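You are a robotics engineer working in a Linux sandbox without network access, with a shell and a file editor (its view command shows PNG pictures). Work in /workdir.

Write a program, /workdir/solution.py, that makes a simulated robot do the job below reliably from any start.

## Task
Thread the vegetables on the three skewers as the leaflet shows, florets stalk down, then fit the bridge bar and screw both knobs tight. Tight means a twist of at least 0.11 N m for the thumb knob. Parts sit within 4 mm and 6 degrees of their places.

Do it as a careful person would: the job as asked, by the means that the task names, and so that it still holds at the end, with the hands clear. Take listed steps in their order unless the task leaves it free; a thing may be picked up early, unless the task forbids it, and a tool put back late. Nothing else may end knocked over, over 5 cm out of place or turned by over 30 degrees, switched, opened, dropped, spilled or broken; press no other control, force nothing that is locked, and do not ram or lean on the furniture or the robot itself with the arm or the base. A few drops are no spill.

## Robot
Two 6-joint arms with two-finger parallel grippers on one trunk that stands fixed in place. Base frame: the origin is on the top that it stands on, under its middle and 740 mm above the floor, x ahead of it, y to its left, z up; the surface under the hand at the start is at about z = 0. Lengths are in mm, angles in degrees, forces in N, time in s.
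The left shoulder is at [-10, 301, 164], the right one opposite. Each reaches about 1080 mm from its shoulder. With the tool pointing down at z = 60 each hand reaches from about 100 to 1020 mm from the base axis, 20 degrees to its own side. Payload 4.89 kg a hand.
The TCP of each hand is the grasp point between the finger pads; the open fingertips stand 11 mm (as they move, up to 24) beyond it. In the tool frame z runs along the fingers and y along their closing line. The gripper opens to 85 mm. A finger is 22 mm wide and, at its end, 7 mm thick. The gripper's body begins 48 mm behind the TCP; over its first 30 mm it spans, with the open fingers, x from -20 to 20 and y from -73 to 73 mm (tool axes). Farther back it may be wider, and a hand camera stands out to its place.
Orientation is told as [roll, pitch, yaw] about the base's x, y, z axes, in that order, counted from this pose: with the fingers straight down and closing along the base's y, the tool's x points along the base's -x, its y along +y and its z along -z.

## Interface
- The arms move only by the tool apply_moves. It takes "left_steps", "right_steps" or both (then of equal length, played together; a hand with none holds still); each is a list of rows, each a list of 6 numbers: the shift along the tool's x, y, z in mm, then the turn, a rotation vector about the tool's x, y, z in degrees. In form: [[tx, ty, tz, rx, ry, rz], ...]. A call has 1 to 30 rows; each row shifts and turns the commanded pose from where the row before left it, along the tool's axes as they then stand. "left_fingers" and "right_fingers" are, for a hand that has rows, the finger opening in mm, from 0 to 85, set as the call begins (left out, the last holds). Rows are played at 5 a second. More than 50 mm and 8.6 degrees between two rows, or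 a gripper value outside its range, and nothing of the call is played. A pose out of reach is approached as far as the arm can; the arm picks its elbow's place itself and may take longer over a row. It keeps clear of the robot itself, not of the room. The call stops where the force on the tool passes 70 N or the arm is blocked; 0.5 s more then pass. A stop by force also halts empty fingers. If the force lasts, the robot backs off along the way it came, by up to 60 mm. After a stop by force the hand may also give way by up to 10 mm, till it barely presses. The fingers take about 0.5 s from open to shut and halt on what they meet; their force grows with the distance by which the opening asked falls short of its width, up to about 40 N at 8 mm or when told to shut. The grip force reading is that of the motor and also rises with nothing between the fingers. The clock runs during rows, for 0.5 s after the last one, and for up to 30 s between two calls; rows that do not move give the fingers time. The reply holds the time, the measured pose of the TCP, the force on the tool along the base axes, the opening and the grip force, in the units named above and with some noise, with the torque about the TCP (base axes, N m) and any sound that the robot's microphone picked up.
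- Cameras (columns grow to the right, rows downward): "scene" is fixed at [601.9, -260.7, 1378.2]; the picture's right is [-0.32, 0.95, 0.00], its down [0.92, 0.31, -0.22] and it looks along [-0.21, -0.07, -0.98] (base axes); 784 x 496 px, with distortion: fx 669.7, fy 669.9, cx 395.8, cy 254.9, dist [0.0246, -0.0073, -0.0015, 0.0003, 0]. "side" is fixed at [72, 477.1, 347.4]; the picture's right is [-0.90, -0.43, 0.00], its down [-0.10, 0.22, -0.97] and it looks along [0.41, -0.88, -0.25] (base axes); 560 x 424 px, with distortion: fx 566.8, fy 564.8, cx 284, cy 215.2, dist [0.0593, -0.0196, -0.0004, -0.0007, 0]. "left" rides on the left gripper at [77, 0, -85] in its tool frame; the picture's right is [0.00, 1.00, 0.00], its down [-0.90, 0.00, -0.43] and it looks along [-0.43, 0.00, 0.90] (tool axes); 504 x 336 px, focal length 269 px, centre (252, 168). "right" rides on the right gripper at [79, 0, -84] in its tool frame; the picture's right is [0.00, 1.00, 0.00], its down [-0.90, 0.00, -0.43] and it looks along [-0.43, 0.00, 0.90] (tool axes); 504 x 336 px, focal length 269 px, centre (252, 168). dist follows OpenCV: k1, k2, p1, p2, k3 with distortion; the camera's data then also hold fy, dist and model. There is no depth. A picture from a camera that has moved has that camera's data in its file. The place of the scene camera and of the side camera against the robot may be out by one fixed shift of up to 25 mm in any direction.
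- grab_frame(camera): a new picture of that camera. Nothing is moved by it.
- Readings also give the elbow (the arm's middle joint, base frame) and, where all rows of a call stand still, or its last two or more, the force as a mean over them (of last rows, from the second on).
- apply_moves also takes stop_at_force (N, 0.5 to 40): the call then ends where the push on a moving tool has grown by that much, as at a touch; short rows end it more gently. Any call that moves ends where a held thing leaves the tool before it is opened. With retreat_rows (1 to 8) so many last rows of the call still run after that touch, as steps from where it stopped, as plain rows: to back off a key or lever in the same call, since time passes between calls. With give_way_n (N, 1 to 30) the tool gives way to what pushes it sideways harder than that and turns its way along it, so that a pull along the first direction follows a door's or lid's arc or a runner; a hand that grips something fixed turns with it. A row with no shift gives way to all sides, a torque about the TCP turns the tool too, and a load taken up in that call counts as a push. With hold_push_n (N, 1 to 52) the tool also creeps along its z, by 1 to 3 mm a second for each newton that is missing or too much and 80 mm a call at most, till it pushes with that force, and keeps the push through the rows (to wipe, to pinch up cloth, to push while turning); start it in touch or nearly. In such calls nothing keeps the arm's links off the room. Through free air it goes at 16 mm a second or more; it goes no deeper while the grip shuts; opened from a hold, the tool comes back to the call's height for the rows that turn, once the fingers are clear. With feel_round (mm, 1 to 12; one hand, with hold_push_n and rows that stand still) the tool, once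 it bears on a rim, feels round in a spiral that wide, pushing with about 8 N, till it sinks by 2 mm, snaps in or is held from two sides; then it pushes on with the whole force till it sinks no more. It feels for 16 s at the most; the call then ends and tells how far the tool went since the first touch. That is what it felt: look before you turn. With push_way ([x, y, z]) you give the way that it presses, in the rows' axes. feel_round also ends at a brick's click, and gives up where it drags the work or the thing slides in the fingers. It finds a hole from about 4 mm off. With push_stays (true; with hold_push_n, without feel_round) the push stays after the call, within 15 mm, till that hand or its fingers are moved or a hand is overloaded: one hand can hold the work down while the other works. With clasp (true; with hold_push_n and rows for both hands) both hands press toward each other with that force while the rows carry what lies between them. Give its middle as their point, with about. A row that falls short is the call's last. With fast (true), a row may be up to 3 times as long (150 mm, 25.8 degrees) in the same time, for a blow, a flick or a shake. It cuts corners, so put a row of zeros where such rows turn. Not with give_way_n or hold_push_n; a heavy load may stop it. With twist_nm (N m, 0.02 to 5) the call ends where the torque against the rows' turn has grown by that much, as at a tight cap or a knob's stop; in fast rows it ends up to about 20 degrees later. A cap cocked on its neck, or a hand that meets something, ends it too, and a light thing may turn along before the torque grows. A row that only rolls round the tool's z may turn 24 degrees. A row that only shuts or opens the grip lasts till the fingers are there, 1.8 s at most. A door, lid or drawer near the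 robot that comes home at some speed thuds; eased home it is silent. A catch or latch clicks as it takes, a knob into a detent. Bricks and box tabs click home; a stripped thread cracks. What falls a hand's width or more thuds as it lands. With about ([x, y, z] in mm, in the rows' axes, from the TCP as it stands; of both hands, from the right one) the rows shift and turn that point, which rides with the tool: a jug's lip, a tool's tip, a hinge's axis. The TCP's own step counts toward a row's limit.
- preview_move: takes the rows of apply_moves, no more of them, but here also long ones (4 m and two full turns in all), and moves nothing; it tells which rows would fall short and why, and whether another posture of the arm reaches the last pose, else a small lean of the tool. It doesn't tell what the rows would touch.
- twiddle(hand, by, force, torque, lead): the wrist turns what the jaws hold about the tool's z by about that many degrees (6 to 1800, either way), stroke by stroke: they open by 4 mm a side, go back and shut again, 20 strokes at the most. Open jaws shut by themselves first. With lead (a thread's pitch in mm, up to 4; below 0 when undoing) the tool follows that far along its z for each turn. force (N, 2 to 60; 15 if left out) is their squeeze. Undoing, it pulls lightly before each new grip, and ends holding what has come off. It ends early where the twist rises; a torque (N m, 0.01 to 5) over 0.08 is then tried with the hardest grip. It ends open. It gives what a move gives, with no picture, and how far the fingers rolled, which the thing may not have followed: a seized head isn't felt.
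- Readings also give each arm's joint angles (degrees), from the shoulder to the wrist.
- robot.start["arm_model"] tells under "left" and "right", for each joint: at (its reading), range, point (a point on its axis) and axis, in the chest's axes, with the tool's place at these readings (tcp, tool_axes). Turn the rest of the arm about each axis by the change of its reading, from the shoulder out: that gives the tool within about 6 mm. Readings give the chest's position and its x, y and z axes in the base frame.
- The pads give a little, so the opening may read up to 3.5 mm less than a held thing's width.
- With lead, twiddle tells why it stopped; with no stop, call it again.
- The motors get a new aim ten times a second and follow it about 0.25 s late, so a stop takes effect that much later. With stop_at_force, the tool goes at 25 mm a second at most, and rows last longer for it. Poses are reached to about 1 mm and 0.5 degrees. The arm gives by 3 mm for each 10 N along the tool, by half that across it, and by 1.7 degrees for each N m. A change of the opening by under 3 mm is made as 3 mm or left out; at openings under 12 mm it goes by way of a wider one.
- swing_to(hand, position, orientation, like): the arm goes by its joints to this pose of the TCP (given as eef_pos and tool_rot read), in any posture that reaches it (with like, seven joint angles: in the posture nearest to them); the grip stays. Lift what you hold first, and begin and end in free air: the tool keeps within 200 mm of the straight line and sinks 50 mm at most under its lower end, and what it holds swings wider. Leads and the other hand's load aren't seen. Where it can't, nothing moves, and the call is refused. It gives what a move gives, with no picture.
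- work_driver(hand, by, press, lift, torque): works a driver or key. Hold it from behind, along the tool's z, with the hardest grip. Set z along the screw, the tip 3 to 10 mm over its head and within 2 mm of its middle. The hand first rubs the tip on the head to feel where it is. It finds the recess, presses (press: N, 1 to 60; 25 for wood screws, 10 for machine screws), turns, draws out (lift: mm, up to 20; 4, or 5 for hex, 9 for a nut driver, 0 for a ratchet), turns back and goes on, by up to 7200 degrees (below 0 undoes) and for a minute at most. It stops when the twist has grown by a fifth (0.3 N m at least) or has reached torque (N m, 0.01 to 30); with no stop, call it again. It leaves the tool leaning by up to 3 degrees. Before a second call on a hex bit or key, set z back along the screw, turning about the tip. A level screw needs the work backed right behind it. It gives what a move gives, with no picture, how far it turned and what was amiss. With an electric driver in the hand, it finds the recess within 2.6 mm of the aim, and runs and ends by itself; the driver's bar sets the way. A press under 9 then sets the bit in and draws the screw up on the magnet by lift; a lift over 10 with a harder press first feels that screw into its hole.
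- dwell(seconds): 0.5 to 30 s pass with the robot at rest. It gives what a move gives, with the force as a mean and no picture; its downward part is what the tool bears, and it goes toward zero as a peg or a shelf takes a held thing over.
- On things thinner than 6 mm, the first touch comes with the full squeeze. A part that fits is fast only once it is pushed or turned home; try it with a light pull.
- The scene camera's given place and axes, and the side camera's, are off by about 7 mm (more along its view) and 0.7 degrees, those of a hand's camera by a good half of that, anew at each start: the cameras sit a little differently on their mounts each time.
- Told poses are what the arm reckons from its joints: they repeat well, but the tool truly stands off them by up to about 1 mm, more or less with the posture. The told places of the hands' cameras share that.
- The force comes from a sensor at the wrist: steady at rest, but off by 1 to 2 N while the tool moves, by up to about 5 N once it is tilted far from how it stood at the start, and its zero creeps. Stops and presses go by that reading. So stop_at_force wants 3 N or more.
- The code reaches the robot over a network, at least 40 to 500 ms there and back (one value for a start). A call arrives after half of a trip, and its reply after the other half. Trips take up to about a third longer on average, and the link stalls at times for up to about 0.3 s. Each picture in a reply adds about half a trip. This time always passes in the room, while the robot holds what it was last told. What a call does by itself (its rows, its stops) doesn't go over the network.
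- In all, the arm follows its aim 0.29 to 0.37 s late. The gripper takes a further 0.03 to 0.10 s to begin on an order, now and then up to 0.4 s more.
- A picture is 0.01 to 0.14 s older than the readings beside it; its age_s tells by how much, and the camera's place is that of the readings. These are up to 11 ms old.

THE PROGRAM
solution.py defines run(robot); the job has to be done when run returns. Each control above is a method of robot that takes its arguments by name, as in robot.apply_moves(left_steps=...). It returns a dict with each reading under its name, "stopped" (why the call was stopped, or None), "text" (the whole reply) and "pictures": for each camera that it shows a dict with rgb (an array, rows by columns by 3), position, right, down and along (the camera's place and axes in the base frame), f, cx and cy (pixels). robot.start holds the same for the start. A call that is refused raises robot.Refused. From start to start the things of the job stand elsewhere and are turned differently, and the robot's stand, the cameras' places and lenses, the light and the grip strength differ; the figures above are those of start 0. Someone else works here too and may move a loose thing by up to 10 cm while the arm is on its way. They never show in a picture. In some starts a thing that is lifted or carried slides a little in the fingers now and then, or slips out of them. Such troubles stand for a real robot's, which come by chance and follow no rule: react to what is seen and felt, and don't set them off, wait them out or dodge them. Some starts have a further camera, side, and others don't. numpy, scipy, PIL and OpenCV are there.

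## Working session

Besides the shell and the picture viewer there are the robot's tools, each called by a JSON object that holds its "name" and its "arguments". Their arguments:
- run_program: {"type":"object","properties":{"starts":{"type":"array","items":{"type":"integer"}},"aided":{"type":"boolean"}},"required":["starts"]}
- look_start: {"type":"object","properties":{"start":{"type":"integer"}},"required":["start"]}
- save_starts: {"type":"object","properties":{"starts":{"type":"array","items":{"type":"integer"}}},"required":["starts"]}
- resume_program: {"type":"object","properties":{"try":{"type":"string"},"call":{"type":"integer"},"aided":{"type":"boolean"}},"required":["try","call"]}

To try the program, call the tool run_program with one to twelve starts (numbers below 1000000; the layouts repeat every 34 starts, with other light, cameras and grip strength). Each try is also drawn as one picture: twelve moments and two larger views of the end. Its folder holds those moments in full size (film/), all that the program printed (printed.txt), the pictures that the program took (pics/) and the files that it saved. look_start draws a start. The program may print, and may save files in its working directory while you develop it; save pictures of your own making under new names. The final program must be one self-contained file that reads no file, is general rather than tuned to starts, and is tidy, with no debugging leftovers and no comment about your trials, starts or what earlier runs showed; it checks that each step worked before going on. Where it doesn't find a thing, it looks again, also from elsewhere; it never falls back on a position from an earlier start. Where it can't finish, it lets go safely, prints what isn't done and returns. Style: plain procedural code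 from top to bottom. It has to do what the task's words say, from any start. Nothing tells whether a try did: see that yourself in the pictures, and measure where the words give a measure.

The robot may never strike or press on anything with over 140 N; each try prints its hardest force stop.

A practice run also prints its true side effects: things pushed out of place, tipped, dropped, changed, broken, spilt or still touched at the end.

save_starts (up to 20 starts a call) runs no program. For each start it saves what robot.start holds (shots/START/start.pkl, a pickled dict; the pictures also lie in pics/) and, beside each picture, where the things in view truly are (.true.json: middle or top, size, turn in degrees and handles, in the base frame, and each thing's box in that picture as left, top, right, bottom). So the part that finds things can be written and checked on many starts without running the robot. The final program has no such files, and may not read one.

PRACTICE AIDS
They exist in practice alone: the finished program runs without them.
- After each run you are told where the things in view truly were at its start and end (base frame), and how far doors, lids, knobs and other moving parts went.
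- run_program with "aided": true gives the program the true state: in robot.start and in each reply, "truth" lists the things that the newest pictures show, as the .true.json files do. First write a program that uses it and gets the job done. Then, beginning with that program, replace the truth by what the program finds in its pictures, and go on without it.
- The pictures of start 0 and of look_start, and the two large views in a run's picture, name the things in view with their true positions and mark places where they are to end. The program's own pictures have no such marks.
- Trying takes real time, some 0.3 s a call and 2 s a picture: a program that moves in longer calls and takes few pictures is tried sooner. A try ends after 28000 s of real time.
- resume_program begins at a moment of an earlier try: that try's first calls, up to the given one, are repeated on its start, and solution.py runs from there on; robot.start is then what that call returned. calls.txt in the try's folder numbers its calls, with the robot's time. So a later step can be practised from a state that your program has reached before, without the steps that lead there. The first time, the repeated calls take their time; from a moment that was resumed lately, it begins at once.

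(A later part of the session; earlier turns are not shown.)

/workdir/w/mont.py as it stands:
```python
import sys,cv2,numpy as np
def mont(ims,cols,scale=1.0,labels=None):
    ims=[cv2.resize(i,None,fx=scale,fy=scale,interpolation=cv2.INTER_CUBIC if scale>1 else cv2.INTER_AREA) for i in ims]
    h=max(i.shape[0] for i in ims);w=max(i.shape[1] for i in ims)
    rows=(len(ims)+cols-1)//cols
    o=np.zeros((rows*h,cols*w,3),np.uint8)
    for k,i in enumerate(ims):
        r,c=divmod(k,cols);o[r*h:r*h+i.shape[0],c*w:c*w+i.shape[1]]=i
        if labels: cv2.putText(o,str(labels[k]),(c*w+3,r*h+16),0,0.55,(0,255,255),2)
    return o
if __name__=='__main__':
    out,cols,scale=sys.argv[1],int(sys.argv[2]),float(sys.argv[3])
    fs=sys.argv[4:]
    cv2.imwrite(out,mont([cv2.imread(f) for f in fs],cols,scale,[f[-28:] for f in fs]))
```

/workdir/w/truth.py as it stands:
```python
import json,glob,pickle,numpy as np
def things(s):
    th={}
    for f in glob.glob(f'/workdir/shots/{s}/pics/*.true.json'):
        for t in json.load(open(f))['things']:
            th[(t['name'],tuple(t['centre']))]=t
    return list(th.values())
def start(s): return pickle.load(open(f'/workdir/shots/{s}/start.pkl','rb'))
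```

View /workdir/w/a.png

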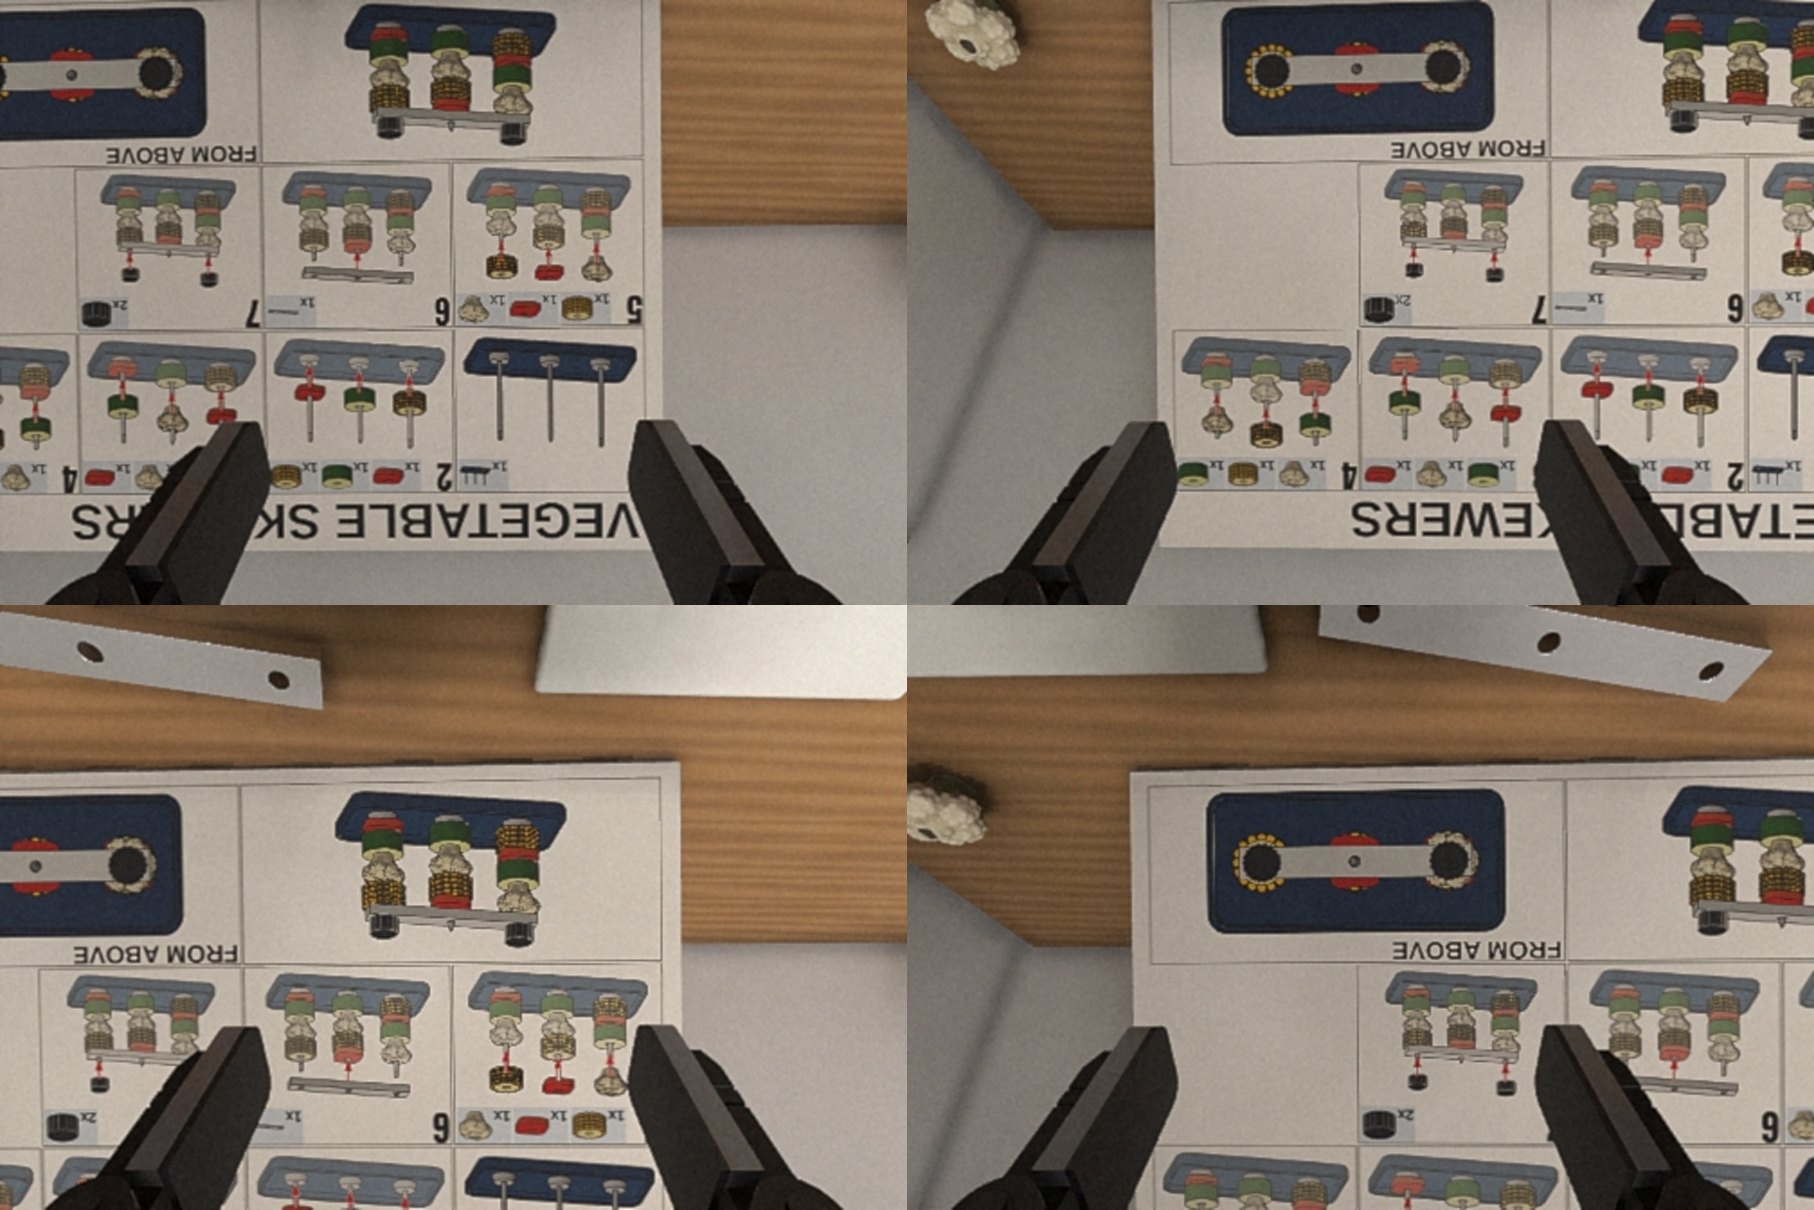

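View /workdir/w/b.png

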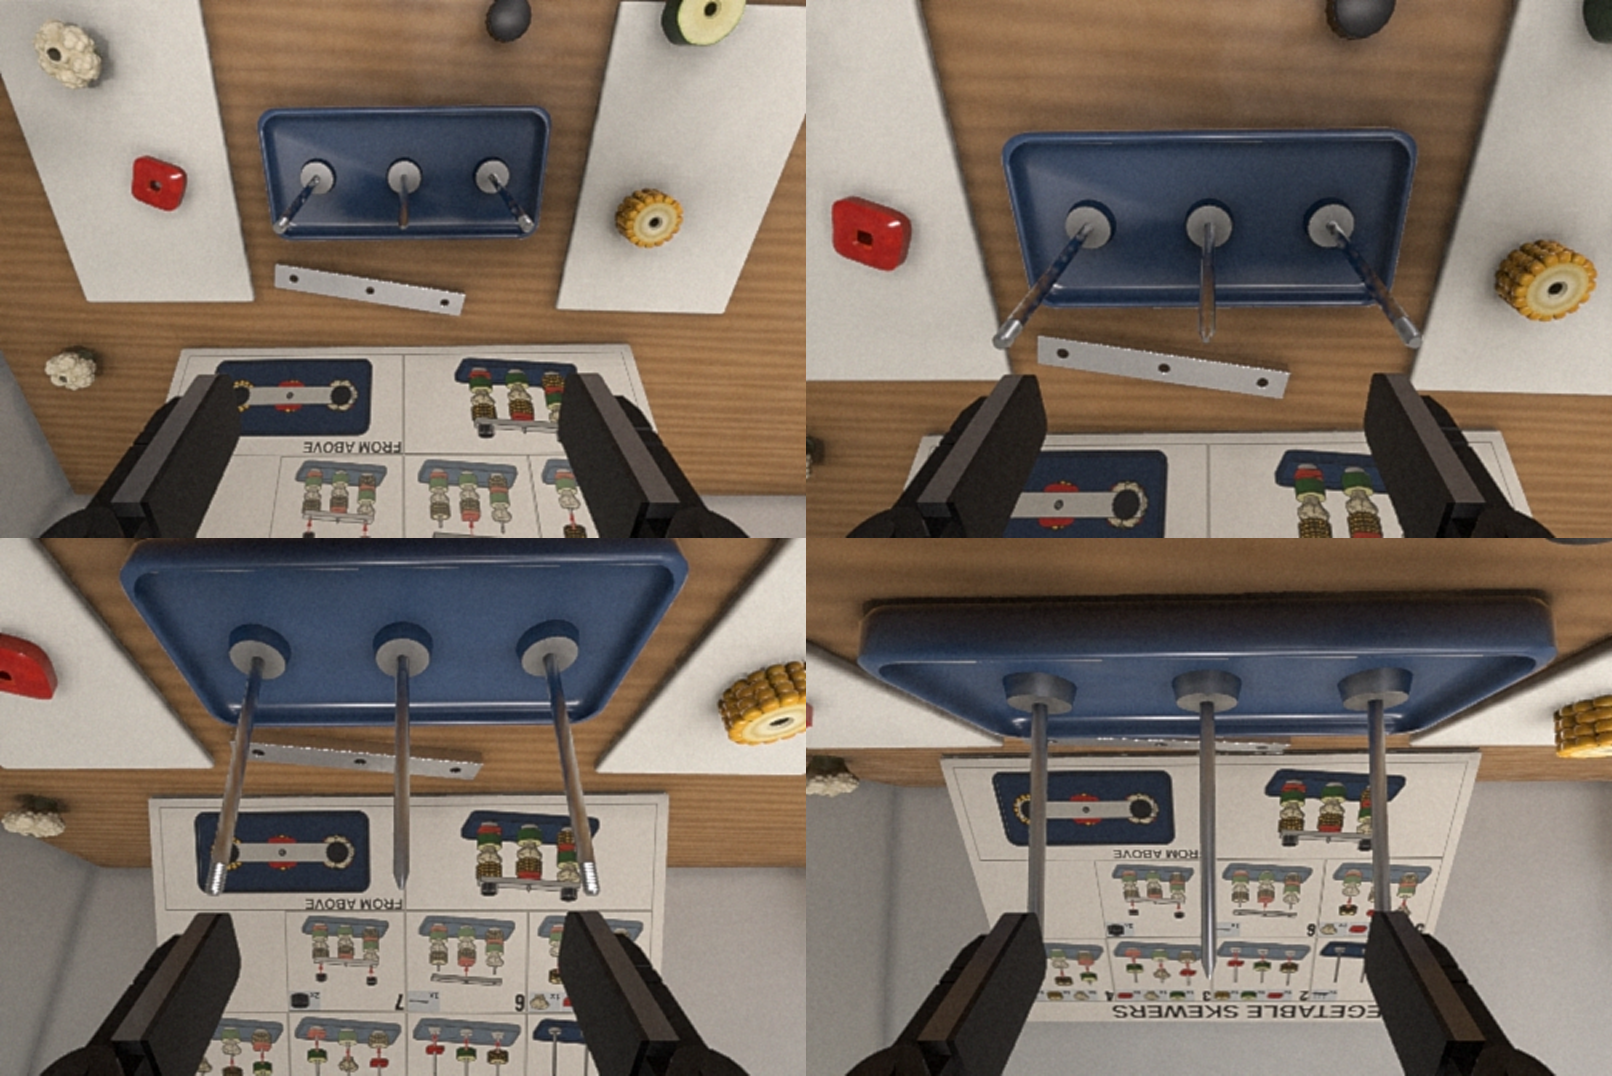

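```bash
cd /workdir; cat > w/lib0.py <<'E'
import numpy as np, cv2, pickle, time
from scipy.spatial.transform import Rotation as Rot
R0=np.diag([-1.,1,-1])
def rpy(r,p,y): return Rot.from_euler('xyz',[r,p,y],degrees=True).as_matrix()@R0
S={'cmd':{}}
def note(r):
    S['r']=r
    if 'truth' in r:S['truth']=r['truth']
    return r
def pose(h):
    r=S['r']; return np.array(r[h+'_eef_pos'],float), rpy(*r[h+'_tool_rot'])
def rows_to(p,R,p1,R1,step=45,ang=8):
    rv=Rot.from_matrix(R.T@R1).as_rotvec(degrees=True)
    n=int(max(1,np.ceil(np.linalg.norm(p1-p)/step),np.ceil(np.linalg.norm(rv)/ang)))
    rows=[];d=(p1-p)/n;dR=Rot.from_rotvec(rv/n,degrees=True).as_matrix()
    for i in range(n):
        rows.append([*map(float,R.T@d),*map(float,rv/n)]);R=R@dR
    return rows
def show(h,tag,r):
    print(tag,'->',r[h+'_eef_pos'],r[h+'_tool_rot'],'F',r[h+'_wrist_force'],r[h+'_torque'],'w',r[h+'_gripper_width'],r[h+'_grip_force'],'t',r['t'],r['stopped'],{k:v for k,v in r.items() if not k.startswith(('left_','right_','chest','left joints','right joints','hardest','stops so')) and k not in('t','text','truth','pictures','stopped')})
def go(robot,h,p1,R1=None,fingers=None,step=45,still=2,**kw):
    p,R=S['cmd'].get(h) or pose(h)
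    if R1 is None:R1=R
    p1=np.array(p1,float)
    rows=rows_to(p,R,p1,R1,step)+[[0.]*6]*still
    while rows:
        a={h+'_steps':rows[:30]};rows=rows[30:]
        if fingers is not None:a[h+'_fingers']=fingers
        r=note(robot.apply_moves(**a,**kw))
        if r['stopped']:break
    if r['stopped'] or 'hold_push_n' in kw: S['cmd'][h]=pose(h)
    else:
        pm,Rm=pose(h)
        S['cmd'][h]=(0.5*(p1+pm),R1@Rot.from_rotvec(0.3*Rot.from_matrix(R1.T@Rm).as_rotvec()).as_matrix()) if still and not kw else (p1,R1)
    show(h,'go %s'%np.round(p1,1),r)
    return r
def grip(robot,h,w,n=3):
    r=note(robot.apply_moves(**{h+'_steps':[[0.]*6]*n,h+'_fingers':w}));show(h,'grip %s'%w,r);return r
shots=[]
def snap(robot,c,tag=''):
    r=robot.grab_frame(camera=c)
    pic=dict(r['pictures'][c]);pic['tag']=tag;pic['cam']=c;pic['truth']=r.get('truth')
    if 'truth' in r:S['truth']=r['truth']
    pic['read']={k:v for k,v in S['r'].items() if k not in('pictures','text','arm_model','truth')}
    shots.append(pic);pickle.dump(shots,open('shots.pkl','wb'))
    return r
def near(name,p):
    T=[t for t in S['truth'] if t['name'].startswith(name)]
    return min(T,key=lambda t:np.linalg.norm(np.array(t['centre'][:2])-p[:2]))
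E
cat w/lib0.py > solution.py; cat >> solution.py <<'E'
def run(robot):
    note(robot.start)
    h='left'
    st=np.array([368.,-140,0])
    jobs=[('courg',(382,228),0,0),('corn',(400,48),60,0),('pepp',(233,-132),-60,12)]
    for name,xy,dy,yaw in jobs:
        t=near(name,np.array(xy));c=np.array(t['centre']);z0=t['foot_top_z'][0]
        go(robot,h,[c[0],c[1],200],rpy(0,0,yaw),fingers=65)
        go(robot,h,[c[0],c[1],z0+70]);snap(robot,h,name)
        go(robot,h,[c[0],c[1],z0+25],step=15);snap(robot,h,name)
        grip(robot,h,0,5)
        go(robot,h,[c[0],c[1],190]);snap(robot,h,name+' held')
        s=st+[0,dy,0]
        go(robot,h,[s[0],s[1],190],rpy(0,0,0))
        go(robot,h,[s[0],s[1],155]);snap(robot,h,name+' over')
        for z in (145,135,120,100,85):
            r=go(robot,h,[s[0],s[1],z],step=3,stop_at_force=6)
            if z==120:snap(robot,h,name+' in')
            if r['stopped']:break
        grip(robot,h,55);snap(robot,h,name+' let go')
        print(near(name,s))
        go(robot,h,[s[0],s[1],190]);snap(robot,h,name+' after')
        print(near(name,s),near('roast',s))
E
```

```text
(no output)
```

{"name": "run_program", "arguments": {"starts": [12], "aided": true}}

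```text
start 12: the program ran to its end; ended at 75 s after 53 calls; force stops 0; side effects: none; picture: runs/004_start12/film.png
truly, at the start (base frame, mm): roasting stand middle [368.0, -140.0, 62.0], turned -90.0 degrees; corn cob round middle [124.0, -23.0, 11.0], turned -92.0 degrees; pepper square middle [233.0, -132.0, 6.0], turned 102.0 degrees; courgette round middle [164.0, 122.0, 10.0], turned -33.0 degrees; cored floret middle [547.0, -452.0, 16.0], turned 52.0 degrees; courgette round middle [262.0, 50.0, 18.0], turned 11.0 degrees; cored floret middle [283.0, -357.0, 24.0], turned -57.0 degrees; corn cob round middle [203.0, -56.0, 11.0], turned -121.0 degrees; pepper square middle [284.0, -465.0, 6.0], turned -81.0 degrees; pepper square middle [372.0, -328.0, 14.0], turned 157.0 degrees; courgette round middle [382.0, 228.0, 10.0], turned -124.0 degrees; cored floret middle [83.0, -260.0, 16.0], turned -124.0 degrees; corn cob round middle [400.0, 48.0, 19.0], turned -64.0 degrees; bridge bar middle [468.0, -171.0, 5.0], turned 79.0 degrees; thumb knob middle [265.0, -71.0, 9.0], turned 96.0 degrees; thumb knob middle [207.0, -275.0, 9.0], turned 180.0 degrees
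truly, at the end (base frame, mm): roasting stand middle [368.0, -140.0, 62.0], turned -90.0 degrees; corn cob round middle [124.0, -23.0, 11.0], turned -92.0 degrees; pepper square middle [366.0, -183.0, 19.0], turned 80.0 degrees; courgette round middle [164.0, 122.0, 10.0], turned -33.0 degrees; cored floret middle [547.0, -452.0, 16.0], turned 52.0 degrees; courgette round middle [262.0, 50.0, 18.0], turned 11.0 degrees; cored floret middle [283.0, -357.0, 24.0], turned -57.0 degrees; corn cob round middle [203.0, -56.0, 11.0], turned -121.0 degrees; pepper square middle [284.0, -465.0, 6.0], turned -81.0 degrees; pepper square middle [372.0, -328.0, 14.0], turned 157.0 degrees; courgette round middle [368.0, -141.0, 26.0], turned -123.0 degrees; cored floret middle [83.0, -260.0, 16.0], turned -124.0 degrees; corn cob round middle [344.0, -80.0, 25.0], turned -38.0 degrees; bridge bar middle [468.0, -171.0, 5.0], turned 79.0 degrees; thumb knob middle [265.0, -71.0, 9.0], turned 96.0 degrees; thumb knob middle [207.0, -275.0, 9.0], turned 180.0 degrees
.0], 'yaw': -38.0, 'tilt': 18, 'foot_top_z': [6.0, 43.0]}
go [368. -80. 190.] -> [368.1, -79.4, 190.0] [0.1, -0.2, 0.0] F [-0.5, -0.6, -0.1] [0.1, -0.07, -0.01] w 55.2 0.1 t 53.4 None {}
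{'name': 'corn cob round', 'centre': [344.0, -80.0, 25.0], 'size': [43.0, 41.0, 22.0], 'yaw': -38.0, 'tilt': 18, 'foot_top_z': [6.0, 43.0]} {'name': 'roasting stand', 'centre': [368.0, -140.0, 62.0], 'size': [210.0, 100.0, 124.0], 'yaw': -90.0, 'tilt': 0, 'foot_top_z': [0.0, 124.0]}
go [ 233. -132.  200.] -> [232.8, -132.2, 200.1] [-0.1, 0.1, 11.8] F [0.1, -0.3, -0.2] [0.02, 0.0, 0.0] w 65.3 0.0 t 55.8 None {}
go [ 233. -132.   70.] -> [233.2, -132.0, 69.9] [-0.1, 0.1, 11.8] F [-0.1, -0.5, 0.0] [0.06, -0.02, 0.0] w 65.3 0.1 t 57.7 None {}
go [ 233. -132.   25.] -> [233.4, -132.0, 25.5] [-0.1, 0.1, 11.8] F [-0.1, -0.4, 0.0] [0.05, 0.0, 0.01] w 65.3 0.2 t 59.9 None {}
grip 0 -> [233.4, -132.1, 25.9] [-0.1, 0.1, 11.8] F [-0.9, 0.9, 4.1] [0.02, 0.0, -0.01] w 33.5 32.9 t 62.4 None {}
go [ 233. -132.  190.] -> [232.8, -132.0, 189.9] [0.0, 0.1, 11.8] F [-0.1, 0.0, -0.6] [-0.01, 0.0, 0.0] w 33.5 32.7 t 64.4 None {}
go [ 368. -200.  190.] -> [367.8, -200.2, 190.0] [-0.2, -0.1, 0.0] F [-0.2, -0.4, -0.2] [0.01, -0.02, 0.0] w 33.5 32.8 t 66.9 None {}
go [ 368. -200.  155.] -> [368.4, -199.3, 155.4] [-0.2, -0.1, 0.1] F [-0.1, -0.2, 0.0] [0.02, -0.01, 0.04] w 33.5 32.8 t 68.3 None {}
go [ 368. -200.  145.] -> [368.3, -200.1, 149.2] [-0.2, -0.1, 0.1] F [0.2, -0.5, 0.4] [0.05, 0.0, 0.03] w 33.5 33.1 t 70.5 stopped in row 5 (left hand): the force on the tool changed by as much as was asked; the commanded pose now lies on the row's line, as far along as the tool got {'stopped in row 5 (left hand)': "the force on the tool changed by as much as was asked; the commanded pose now lies on the row's line, as far along as the tool got"}
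grip 55 -> [368.2, -200.1, 149.2] [-0.2, -0.1, 0.1] F [-0.2, -0.5, 0.1] [0.06, -0.02, 0.03] w 55.2 0.1 t 72.3 None {}
{'name': 'pepper square', 'centre': [366.0, -183.0, 19.0], 'size': [36.0, 36.0, 12.0], 'yaw': 80.0, 'tilt': 18, 'foot_top_z': [7.0, 31.0]}
go [ 368. -200.  190.] -> [368.0, -199.8, 190.2] [-0.2, -0.1, 0.1] F [-0.2, -0.2, -0.5] [0.04, -0.02, 0.0] w 55.2 0.1 t 74.1 None {}
{'name': 'pepper square', 'centre': [366.0, -183.0, 19.0], 'size': [36.0, 36.0, 12.0], 'yaw': 80.0, 'tilt': 18, 'foot_top_z': [7.0, 31.0]} {'name': 'roasting stand', 'centre': [368.0, -140.0, 62.0], 'size': [210.0, 100.0, 124.0], 'yaw': -90.0, 'tilt': 0, 'foot_top_z': [0.0, 124.0]}
```

```bash
cd /workdir; cut -c1-190 runs/004_start12/printed.txt | head -33
python3 - <<'E'
import pickle,cv2,sys
sys.path.insert(0,'w')
from mont import mont
S=pickle.load(open('runs/004_start12/shots.pkl','rb'))
S=[s for s in S if 'after' not in s['tag']]
cv2.imwrite('w/a.png',mont([s['rgb'][76:,102:402,::-1].copy() for s in S],6,1.05,[s['tag'] for s in S]))
E
```

```text
go [382. 228. 200.] -> [381.9, 227.8, 200.0] [0.0, 0.1, 0.0] F [-0.1, -0.8, 0.0] [0.09, -0.02, 0.03] w 65.3 0.0 t 2.6 None {}
go [382. 228.  70.] -> [381.5, 227.7, 70.3] [0.0, 0.1, 0.0] F [-0.5, -0.1, 0.2] [-0.02, -0.05, 0.03] w 65.3 0.2 t 4.4 None {}
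go [382. 228.  25.] -> [381.8, 227.7, 25.7] [0.0, 0.1, 0.0] F [-0.6, -0.4, -0.1] [0.05, -0.08, 0.01] w 65.3 0.2 t 6.9 None {}
grip 0 -> [381.8, 227.6, 26.2] [0.0, 0.1, 0.0] F [-0.8, -0.1, 2.6] [0.07, -0.03, 0.02] w 35.6 30.6 t 9.5 None {}
go [382. 228. 190.] -> [382.5, 227.4, 190.1] [0.0, 0.1, 0.0] F [-0.1, -0.1, -0.7] [0.02, 0.0, -0.01] w 35.6 30.3 t 11.5 None {}
go [ 368. -140.  190.] -> [368.0, -140.0, 189.4] [0.0, 0.1, 0.0] F [-0.4, 0.0, -0.1] [-0.03, -0.06, -0.01] w 35.6 30.8 t 14.9 None {}
go [ 368. -140.  155.] -> [368.2, -139.9, 155.0] [0.1, 0.1, 0.0] F [-0.4, 0.3, 0.3] [-0.02, -0.07, 0.01] w 35.6 30.1 t 16.4 None {}
go [ 368. -140.  145.] -> [368.0, -139.8, 145.4] [0.1, 0.1, 0.0] F [-0.4, -0.3, -0.1] [0.04, -0.05, 0.0] w 35.6 30.3 t 18.8 None {}
go [ 368. -140.  135.] -> [368.1, -139.8, 135.0] [0.1, 0.1, 0.0] F [0.1, -0.1, 0.0] [0.01, 0.03, 0.02] w 35.6 30.7 t 20.9 None {}
go [ 368. -140.  120.] -> [367.8, -139.9, 120.1] [0.1, 0.1, 0.0] F [-0.3, -0.5, 0.0] [0.05, -0.04, 0.04] w 35.6 30.9 t 23.1 None {}
go [ 368. -140.  100.] -> [368.0, -140.0, 99.8] [0.1, 0.1, 0.0] F [-0.3, -0.5, -0.3] [0.08, -0.05, 0.03] w 35.6 30.5 t 26.2 None {}
go [ 368. -140.   85.] -> [367.9, -139.8, 84.9] [0.1, 0.1, 0.0] F [-0.2, 0.2, 0.1] [0.0, -0.05, 0.01] w 35.6 30.8 t 28.6 None {}
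grip 55 -> [367.9, -139.8, 84.9] [0.1, 0.1, 0.0] F [-0.2, 0.2, 0.5] [-0.02, -0.05, 0.02] w 55.2 0.1 t 30.2 None {}
{'name': 'courgette round', 'centre': [368.0, -140.0, 26.0], 'size': [40.0, 38.0, 20.0], 'yaw': -123.0, 'tilt': 0, 'foot_top_z': [16.0, 36.0]}
go [ 368. -140.  190.] -> [367.8, -140.1, 189.8] [0.1, 0.1, 0.0] F [-0.2, -0.3, -0.5] [0.02, -0.02, 0.0] w 55.2 0.0 t 32.5 None {}
{'name': 'courgette round', 'centre': [368.0, -140.0, 26.0], 'size': [40.0, 38.0, 20.0], 'yaw': -123.0, 'tilt': 0, 'foot_top_z': [16.0, 36.0]} {'name': 'roasting stand', 'centre': [368.0, -1
go [400.  48. 200.] -> [399.7, 47.8, 199.9] [0.0, 0.2, 0.0] F [-0.3, -0.2, 0.1] [0.01, -0.04, -0.01] w 65.3 0.0 t 35.1 None {}
go [400.  48.  78.] -> [400.1, 47.9, 78.1] [0.1, -0.2, 0.0] F [-0.5, 0.1, -0.1] [-0.03, -0.08, 0.04] w 65.3 0.1 t 36.9 None {}
go [400.  48.  33.] -> [400.7, 47.6, 32.7] [0.1, -0.2, 0.0] F [-0.2, -0.5, 0.0] [0.06, -0.02, 0.02] w 65.3 0.0 t 39.3 None {}
grip 0 -> [400.7, 47.5, 32.9] [0.0, -0.2, 0.0] F [0.1, -0.5, -0.1] [0.05, 0.02, 0.03] w 42.4 33.9 t 42.0 None {}
go [400.  48. 190.] -> [400.1, 47.8, 190.3] [0.1, -0.2, 0.0] F [-0.1, -0.3, -0.4] [0.03, -0.01, -0.02] w 42.4 33.8 t 44.0 None {}
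go [368. -80. 190.] -> [367.5, -79.6, 190.2] [0.1, -0.2, 0.0] F [-0.3, 0.0, -0.4] [0.0, -0.03, 0.02] w 42.4 33.9 t 46.2 None {}
go [368. -80. 155.] -> [367.8, -80.0, 155.3] [0.1, -0.2, 0.0] F [-0.1, -0.1, -0.3] [0.02, 0.0, 0.02] w 42.4 33.6 t 47.7 None {}
go [368. -80. 145.] -> [367.9, -79.7, 148.2] [0.1, -0.2, 0.0] F [0.2, -0.4, 0.8] [0.03, 0.02, 0.02] w 42.4 33.0 t 49.9 stopped in row 6 (left hand): the force on the tool changed by as much 
grip 55 -> [367.9, -79.7, 148.2] [0.1, -0.2, 0.0] F [0.2, -0.5, 0.4] [0.05, 0.06, 0.03] w 55.2 0.1 t 51.6 None {}
{'name': 'corn cob round', 'centre': [344.0, -80.0, 25.0], 'size': [43.0, 41.0, 22.0], 'yaw': -38.0, 'tilt': 18, 'foot_top_z': [6.0, 43.0]}
go [368. -80. 190.] -> [368.1, -79.4, 190.0] [0.1, -0.2, 0.0] F [-0.5, -0.6, -0.1] [0.1, -0.07, -0.01] w 55.2 0.1 t 53.4 None {}
{'name': 'corn cob round', 'centre': [344.0, -80.0, 25.0], 'size': [43.0, 41.0, 22.0], 'yaw': -38.0, 'tilt': 18, 'foot_top_z': [6.0, 43.0]} {'name': 'roasting stand', 'centre': [368.0, -140.
go [ 233. -132.  200.] -> [232.8, -132.2, 200.1] [-0.1, 0.1, 11.8] F [0.1, -0.3, -0.2] [0.02, 0.0, 0.0] w 65.3 0.0 t 55.8 None {}
go [ 233. -132.   70.] -> [233.2, -132.0, 69.9] [-0.1, 0.1, 11.8] F [-0.1, -0.5, 0.0] [0.06, -0.02, 0.0] w 65.3 0.1 t 57.7 None {}
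go [ 233. -132.   25.] -> [233.4, -132.0, 25.5] [-0.1, 0.1, 11.8] F [-0.1, -0.4, 0.0] [0.05, 0.0, 0.01] w 65.3 0.2 t 59.9 None {}
grip 0 -> [233.4, -132.1, 25.9] [-0.1, 0.1, 11.8] F [-0.9, 0.9, 4.1] [0.02, 0.0, -0.01] w 33.5 32.9 t 62.4 None {}
go [ 233. -132.  190.] -> [232.8, -132.0, 189.9] [0.0, 0.1, 11.8] F [-0.1, 0.0, -0.6] [-0.01, 0.0, 0.0] w 33.5 32.7 t 64.4 None {}
```

View /workdir/w/a.png

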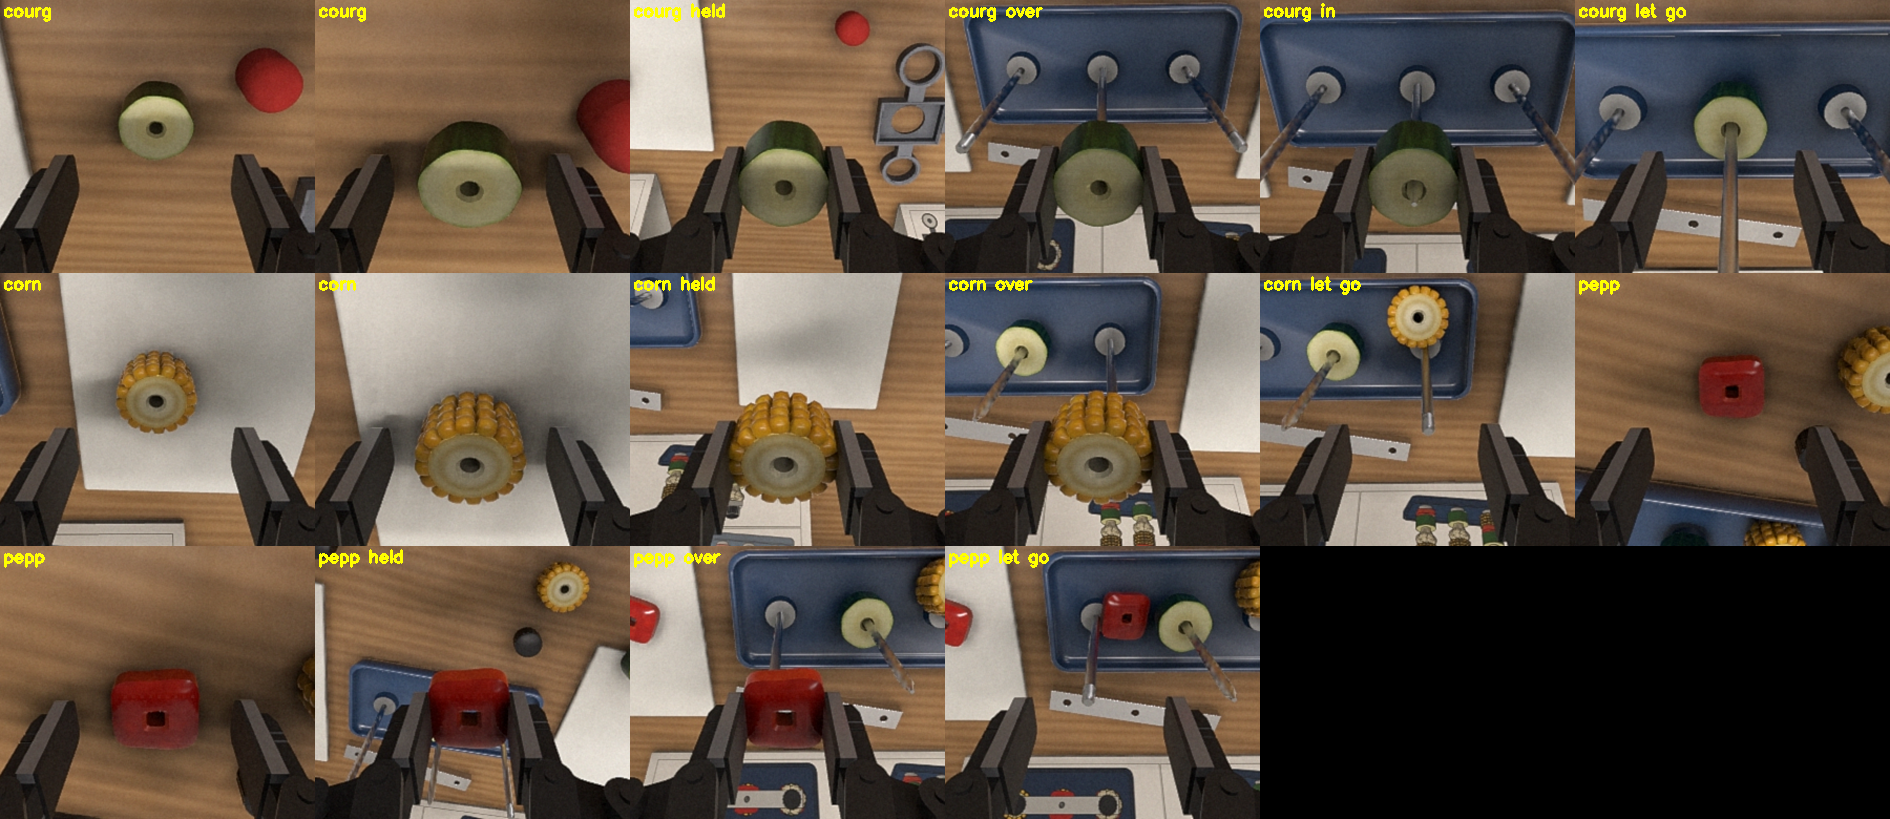

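```bash
cd /workdir/w; cat > cam.py <<'E'
import numpy as np, cv2
def axes(p): return np.array([p['right'],p['down'],p['along']],float)
def project(p,X):
    c=(np.asarray(X,float)-p['position'])@axes(p).T
    x=c[...,0]/c[...,2];y=c[...,1]/c[...,2]
    if 'dist' in p:
        k1,k2,p1,p2,k3=p['dist'];r=x*x+y*y;g=1+k1*r+k2*r*r+k3*r**3
        x,y=x*g+2*p1*x*y+p2*(r+2*x*x),y*g+p1*(r+2*y*y)+2*p2*x*y
    return np.stack([p['f']*x+p['cx'],p.get('fy',p['f'])*y+p['cy']],-1),c[...,2]
def ray(p,uv):
    uv=np.asarray(uv,float)
    if 'dist' in p:
        K=np.array([[p['f'],0,p['cx']],[0,p['fy'],p['cy']],[0,0,1]])
        n=cv2.undistortPoints(uv.reshape(-1,1,2),K,np.array(p['dist'])).reshape(uv.shape)
    else: n=(uv-[p['cx'],p['cy']])/p['f']
    return np.concatenate([n,np.ones(n.shape[:-1]+(1,))],-1)@axes(p)
def onz(p,uv,z):
    d=ray(p,uv);return p['position']+d*((z-p['position'][2])/d[...,2:])
def ortho(p,x0,x1,y0,y1,z=0,res=2):
    X,Y=np.meshgrid(np.arange(x1,x0,-res),np.arange(y1,y0,-res),indexing='ij')
    uv,d=project(p,np.stack([X,Y,X*0+z],-1));uv[d<10]=-100
    return cv2.remap(p['rgb'],uv[...,0].astype('f4'),uv[...,1].astype('f4'),cv2.INTER_LINEAR)[...,::-1].copy()
E
python3 - <<'E'
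import pickle
from cam import *
from truth import *
from mont import mont
S=pickle.load(open('../runs/003_start12/shots.pkl','rb'))
p=S[6]
for u,v in ((1090-806,225),(1208-806,227),(1330-806,225)): print(onz(p,[u/1.6,v/1.6],16))
for u,v in ((1063-806,353),(1164-806,368),(1262-806,382)): print(onz(p,[u/1.6,v/1.6],10))
ims=[]
for s in (0,1,8,24,20,19):
    p=start(s)['pictures']['scene']
    o=ortho(p,-200,900,-1100,500,0,2.5)
    for x in range(-200,900,100): cv2.line(o,(0,int((900-x)/2.5)),(2000,int((900-x)/2.5)),(0,255,0),1); cv2.putText(o,str(x),(0,int((900-x)/2.5)),0,0.4,(0,255,255))
    for y in range(-1100,500,100): cv2.line(o,(int((500-y)/2.5),0),(int((500-y)/2.5),2000),(0,255,0),1); cv2.putText(o,str(y//100),(int((500-y)/2.5),430),0,0.4,(0,255,255))
    ims.append(o)
cv2.imwrite('a.png',mont(ims,3,1,[0,1,8,24,20,19]))
E
```

```text
[ 371.36153472 -205.75904592   16.        ]
[ 372.60997205 -139.67516845   16.        ]
[371.4888665  -71.19645019  16.        ]
[ 463.0897603 -235.941054    10.       ]
[ 475.61828341 -169.50937929   10.        ]
[ 487.76997165 -102.53981015   10.        ]
```

View /workdir/w/a.png

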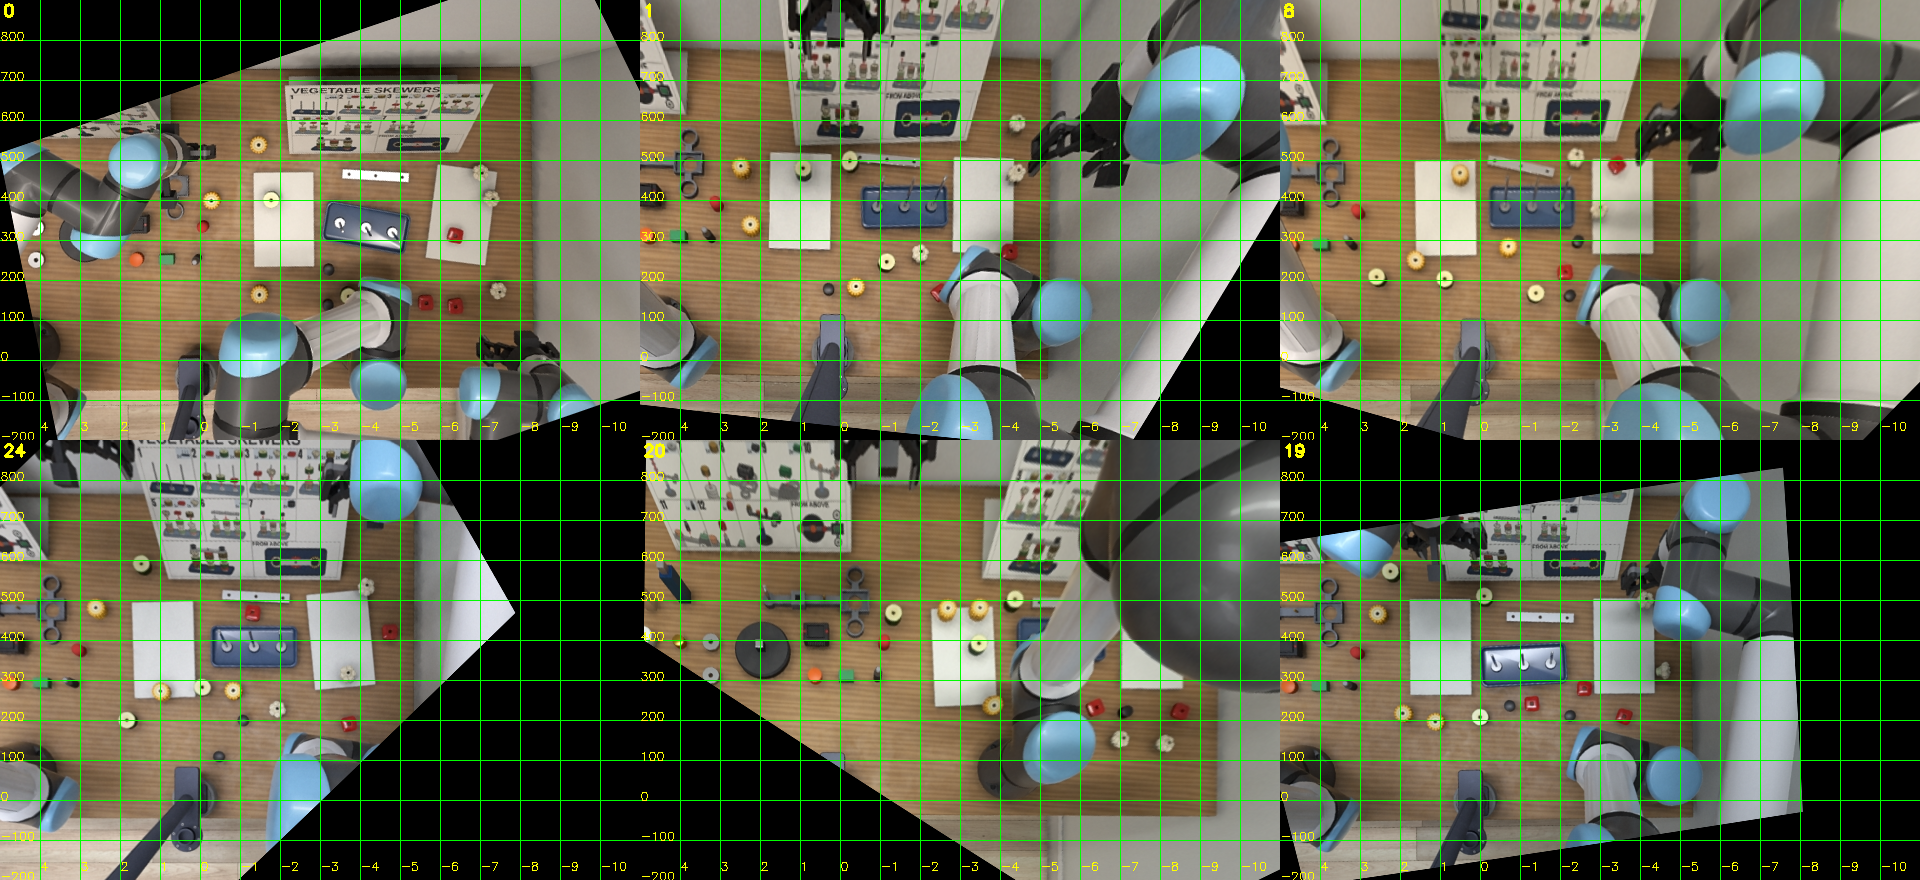

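```bash
cd /workdir/w; cat > kin0.py <<'E'
import numpy as np
from scipy.spatial.transform import Rotation as Rot
R0=np.diag([-1.,1,-1])
SIDE={'left':-1,'right':1}
FOOT={'left':np.array([60.,420,164]),'right':np.array([60.,-420,164])}
def frames(h,q):
    q=np.radians(np.atleast_2d(q));s=SIDE[h];psi=s*q[:,0]
    z=np.array([0,0,1.]);hd=np.stack([np.cos(psi),np.sin(psi),0*psi],1);n=s*np.cross(z,hd)
    d=lambda a:np.sin(a)[:,None]*hd+np.cos(a)[:,None]*z
    a=q[:,1]+q[:,2]-q[:,3]
    sh=FOOT[h]+0*hd;el=sh+425*d(q[:,1]);w1=el+392*d(q[:,1]+q[:,2]);w2=w1+134*n;w=d(a+np.pi/2);c=w2+100*w
    R=Rot.from_euler('z',psi).as_matrix()@Rot.from_euler('YXZ',np.stack([a,-s*(q[:,4]-np.pi/2),-s*q[:,5]],1)).as_matrix()@R0
    return dict(n=n,sh=sh,el=el,w1=w1,w2=w2,c=c,w=w,R=R,p=c+242*R[:,:,2])
def caps(h,q):
    f=frames(h,q);n=f['n'];z=np.array([0,0,1.]);t=f['R'][:,:,2];x=f['R'][:,:,0]
    return [(f['sh']-150*z,f['sh']+25*z,62),(f['sh'],f['sh']+160*n,62),(f['sh']+138*n,f['el']+138*n,52),(f['el']+160*n,f['el']+15*n,62),(f['el']+7*n,f['w1']+7*n,44),(f['w1']-20*n,f['w2'],44),(f['w2']-20*f['w'],f['c'],44),(f['c']-20*t,f['c']+150*t,44),(f['p']-95*t+82*x,f['p']-95*t+82*x,22)]
E
python3 - <<'E'
from cam import *
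from truth import *
from kin0 import *
from mont import mont
ims=[]
for s in (3,16,23,8):
    st=start(s);p=st['pictures']['scene']
    im=cv2.resize(p['rgb'][...,::-1],None,fx=1.2,fy=1.2)
    for h in ('left','right'):
        q=np.delete(st[h+'_joint angles'],2)
        f=frames(h,q);print(f['p'].round(1),st[h+'_eef_pos'],Rot.from_matrix(f['R'][0]@R0).as_euler('xyz',degrees=True).round(1))
        C=caps(h,q)
        if h=='left':C+=[(np.array([[0,0,0]]),np.array([[0,0,30]]),45),(np.array([[-70,0,75]]),np.array([[30,0,75]]),30),(np.array([[0,0,75]]),np.array([[-250,0,700]]),20)]
        for a,b,r in C:
            m=np.zeros(im.shape[:2],np.uint8)
            for t in np.linspace(0,1,30):
                uv,d=project(p,a[0]+(b[0]-a[0])*t)
                if d>100 and np.abs(uv).max()<1500:cv2.circle(m,tuple((uv*1.2).astype(int)),int(1.2*r*p['f']/d),1,-1)
            cv2.drawContours(im,cv2.findContours(m,0,2)[0],-1,(0,255,0),1)
    ims.append(im)
cv2.imwrite('a.png',mont(ims,2))
E
```

```text
[[387.5 -32.2 326. ]] [387.1, -32.1, 325.1] [-0.1 -0.2  0. ]
[[ 298.8 -368.5  241. ]] [298.9, -368.4, 240.3] [0. 0. 0.]
[[387.5 -23.6 337.3]] [387.5, -23.5, 336.6] [0. 0. 0.]
[[ 290.7 -376.   267.5]] [290.7, -375.5, 266.9] [-0.  -0.1  0. ]
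[[560.5  15.8 317.8]] [560.8, 16.2, 318.2] [0.  0.1 0. ]
[[ 334.1 -337.7  269.8]] [334.1, -337.4, 269.6] [-0.  -0.1  0. ]
[[560.1 -23.9 315.5]] [560.4, -23.4, 315.1] [-0.1 -0.  -0.1]
[[ 323.5 -346.8  239.7]] [324.1, -346.7, 239.9] [0.  0.  0.1]
```

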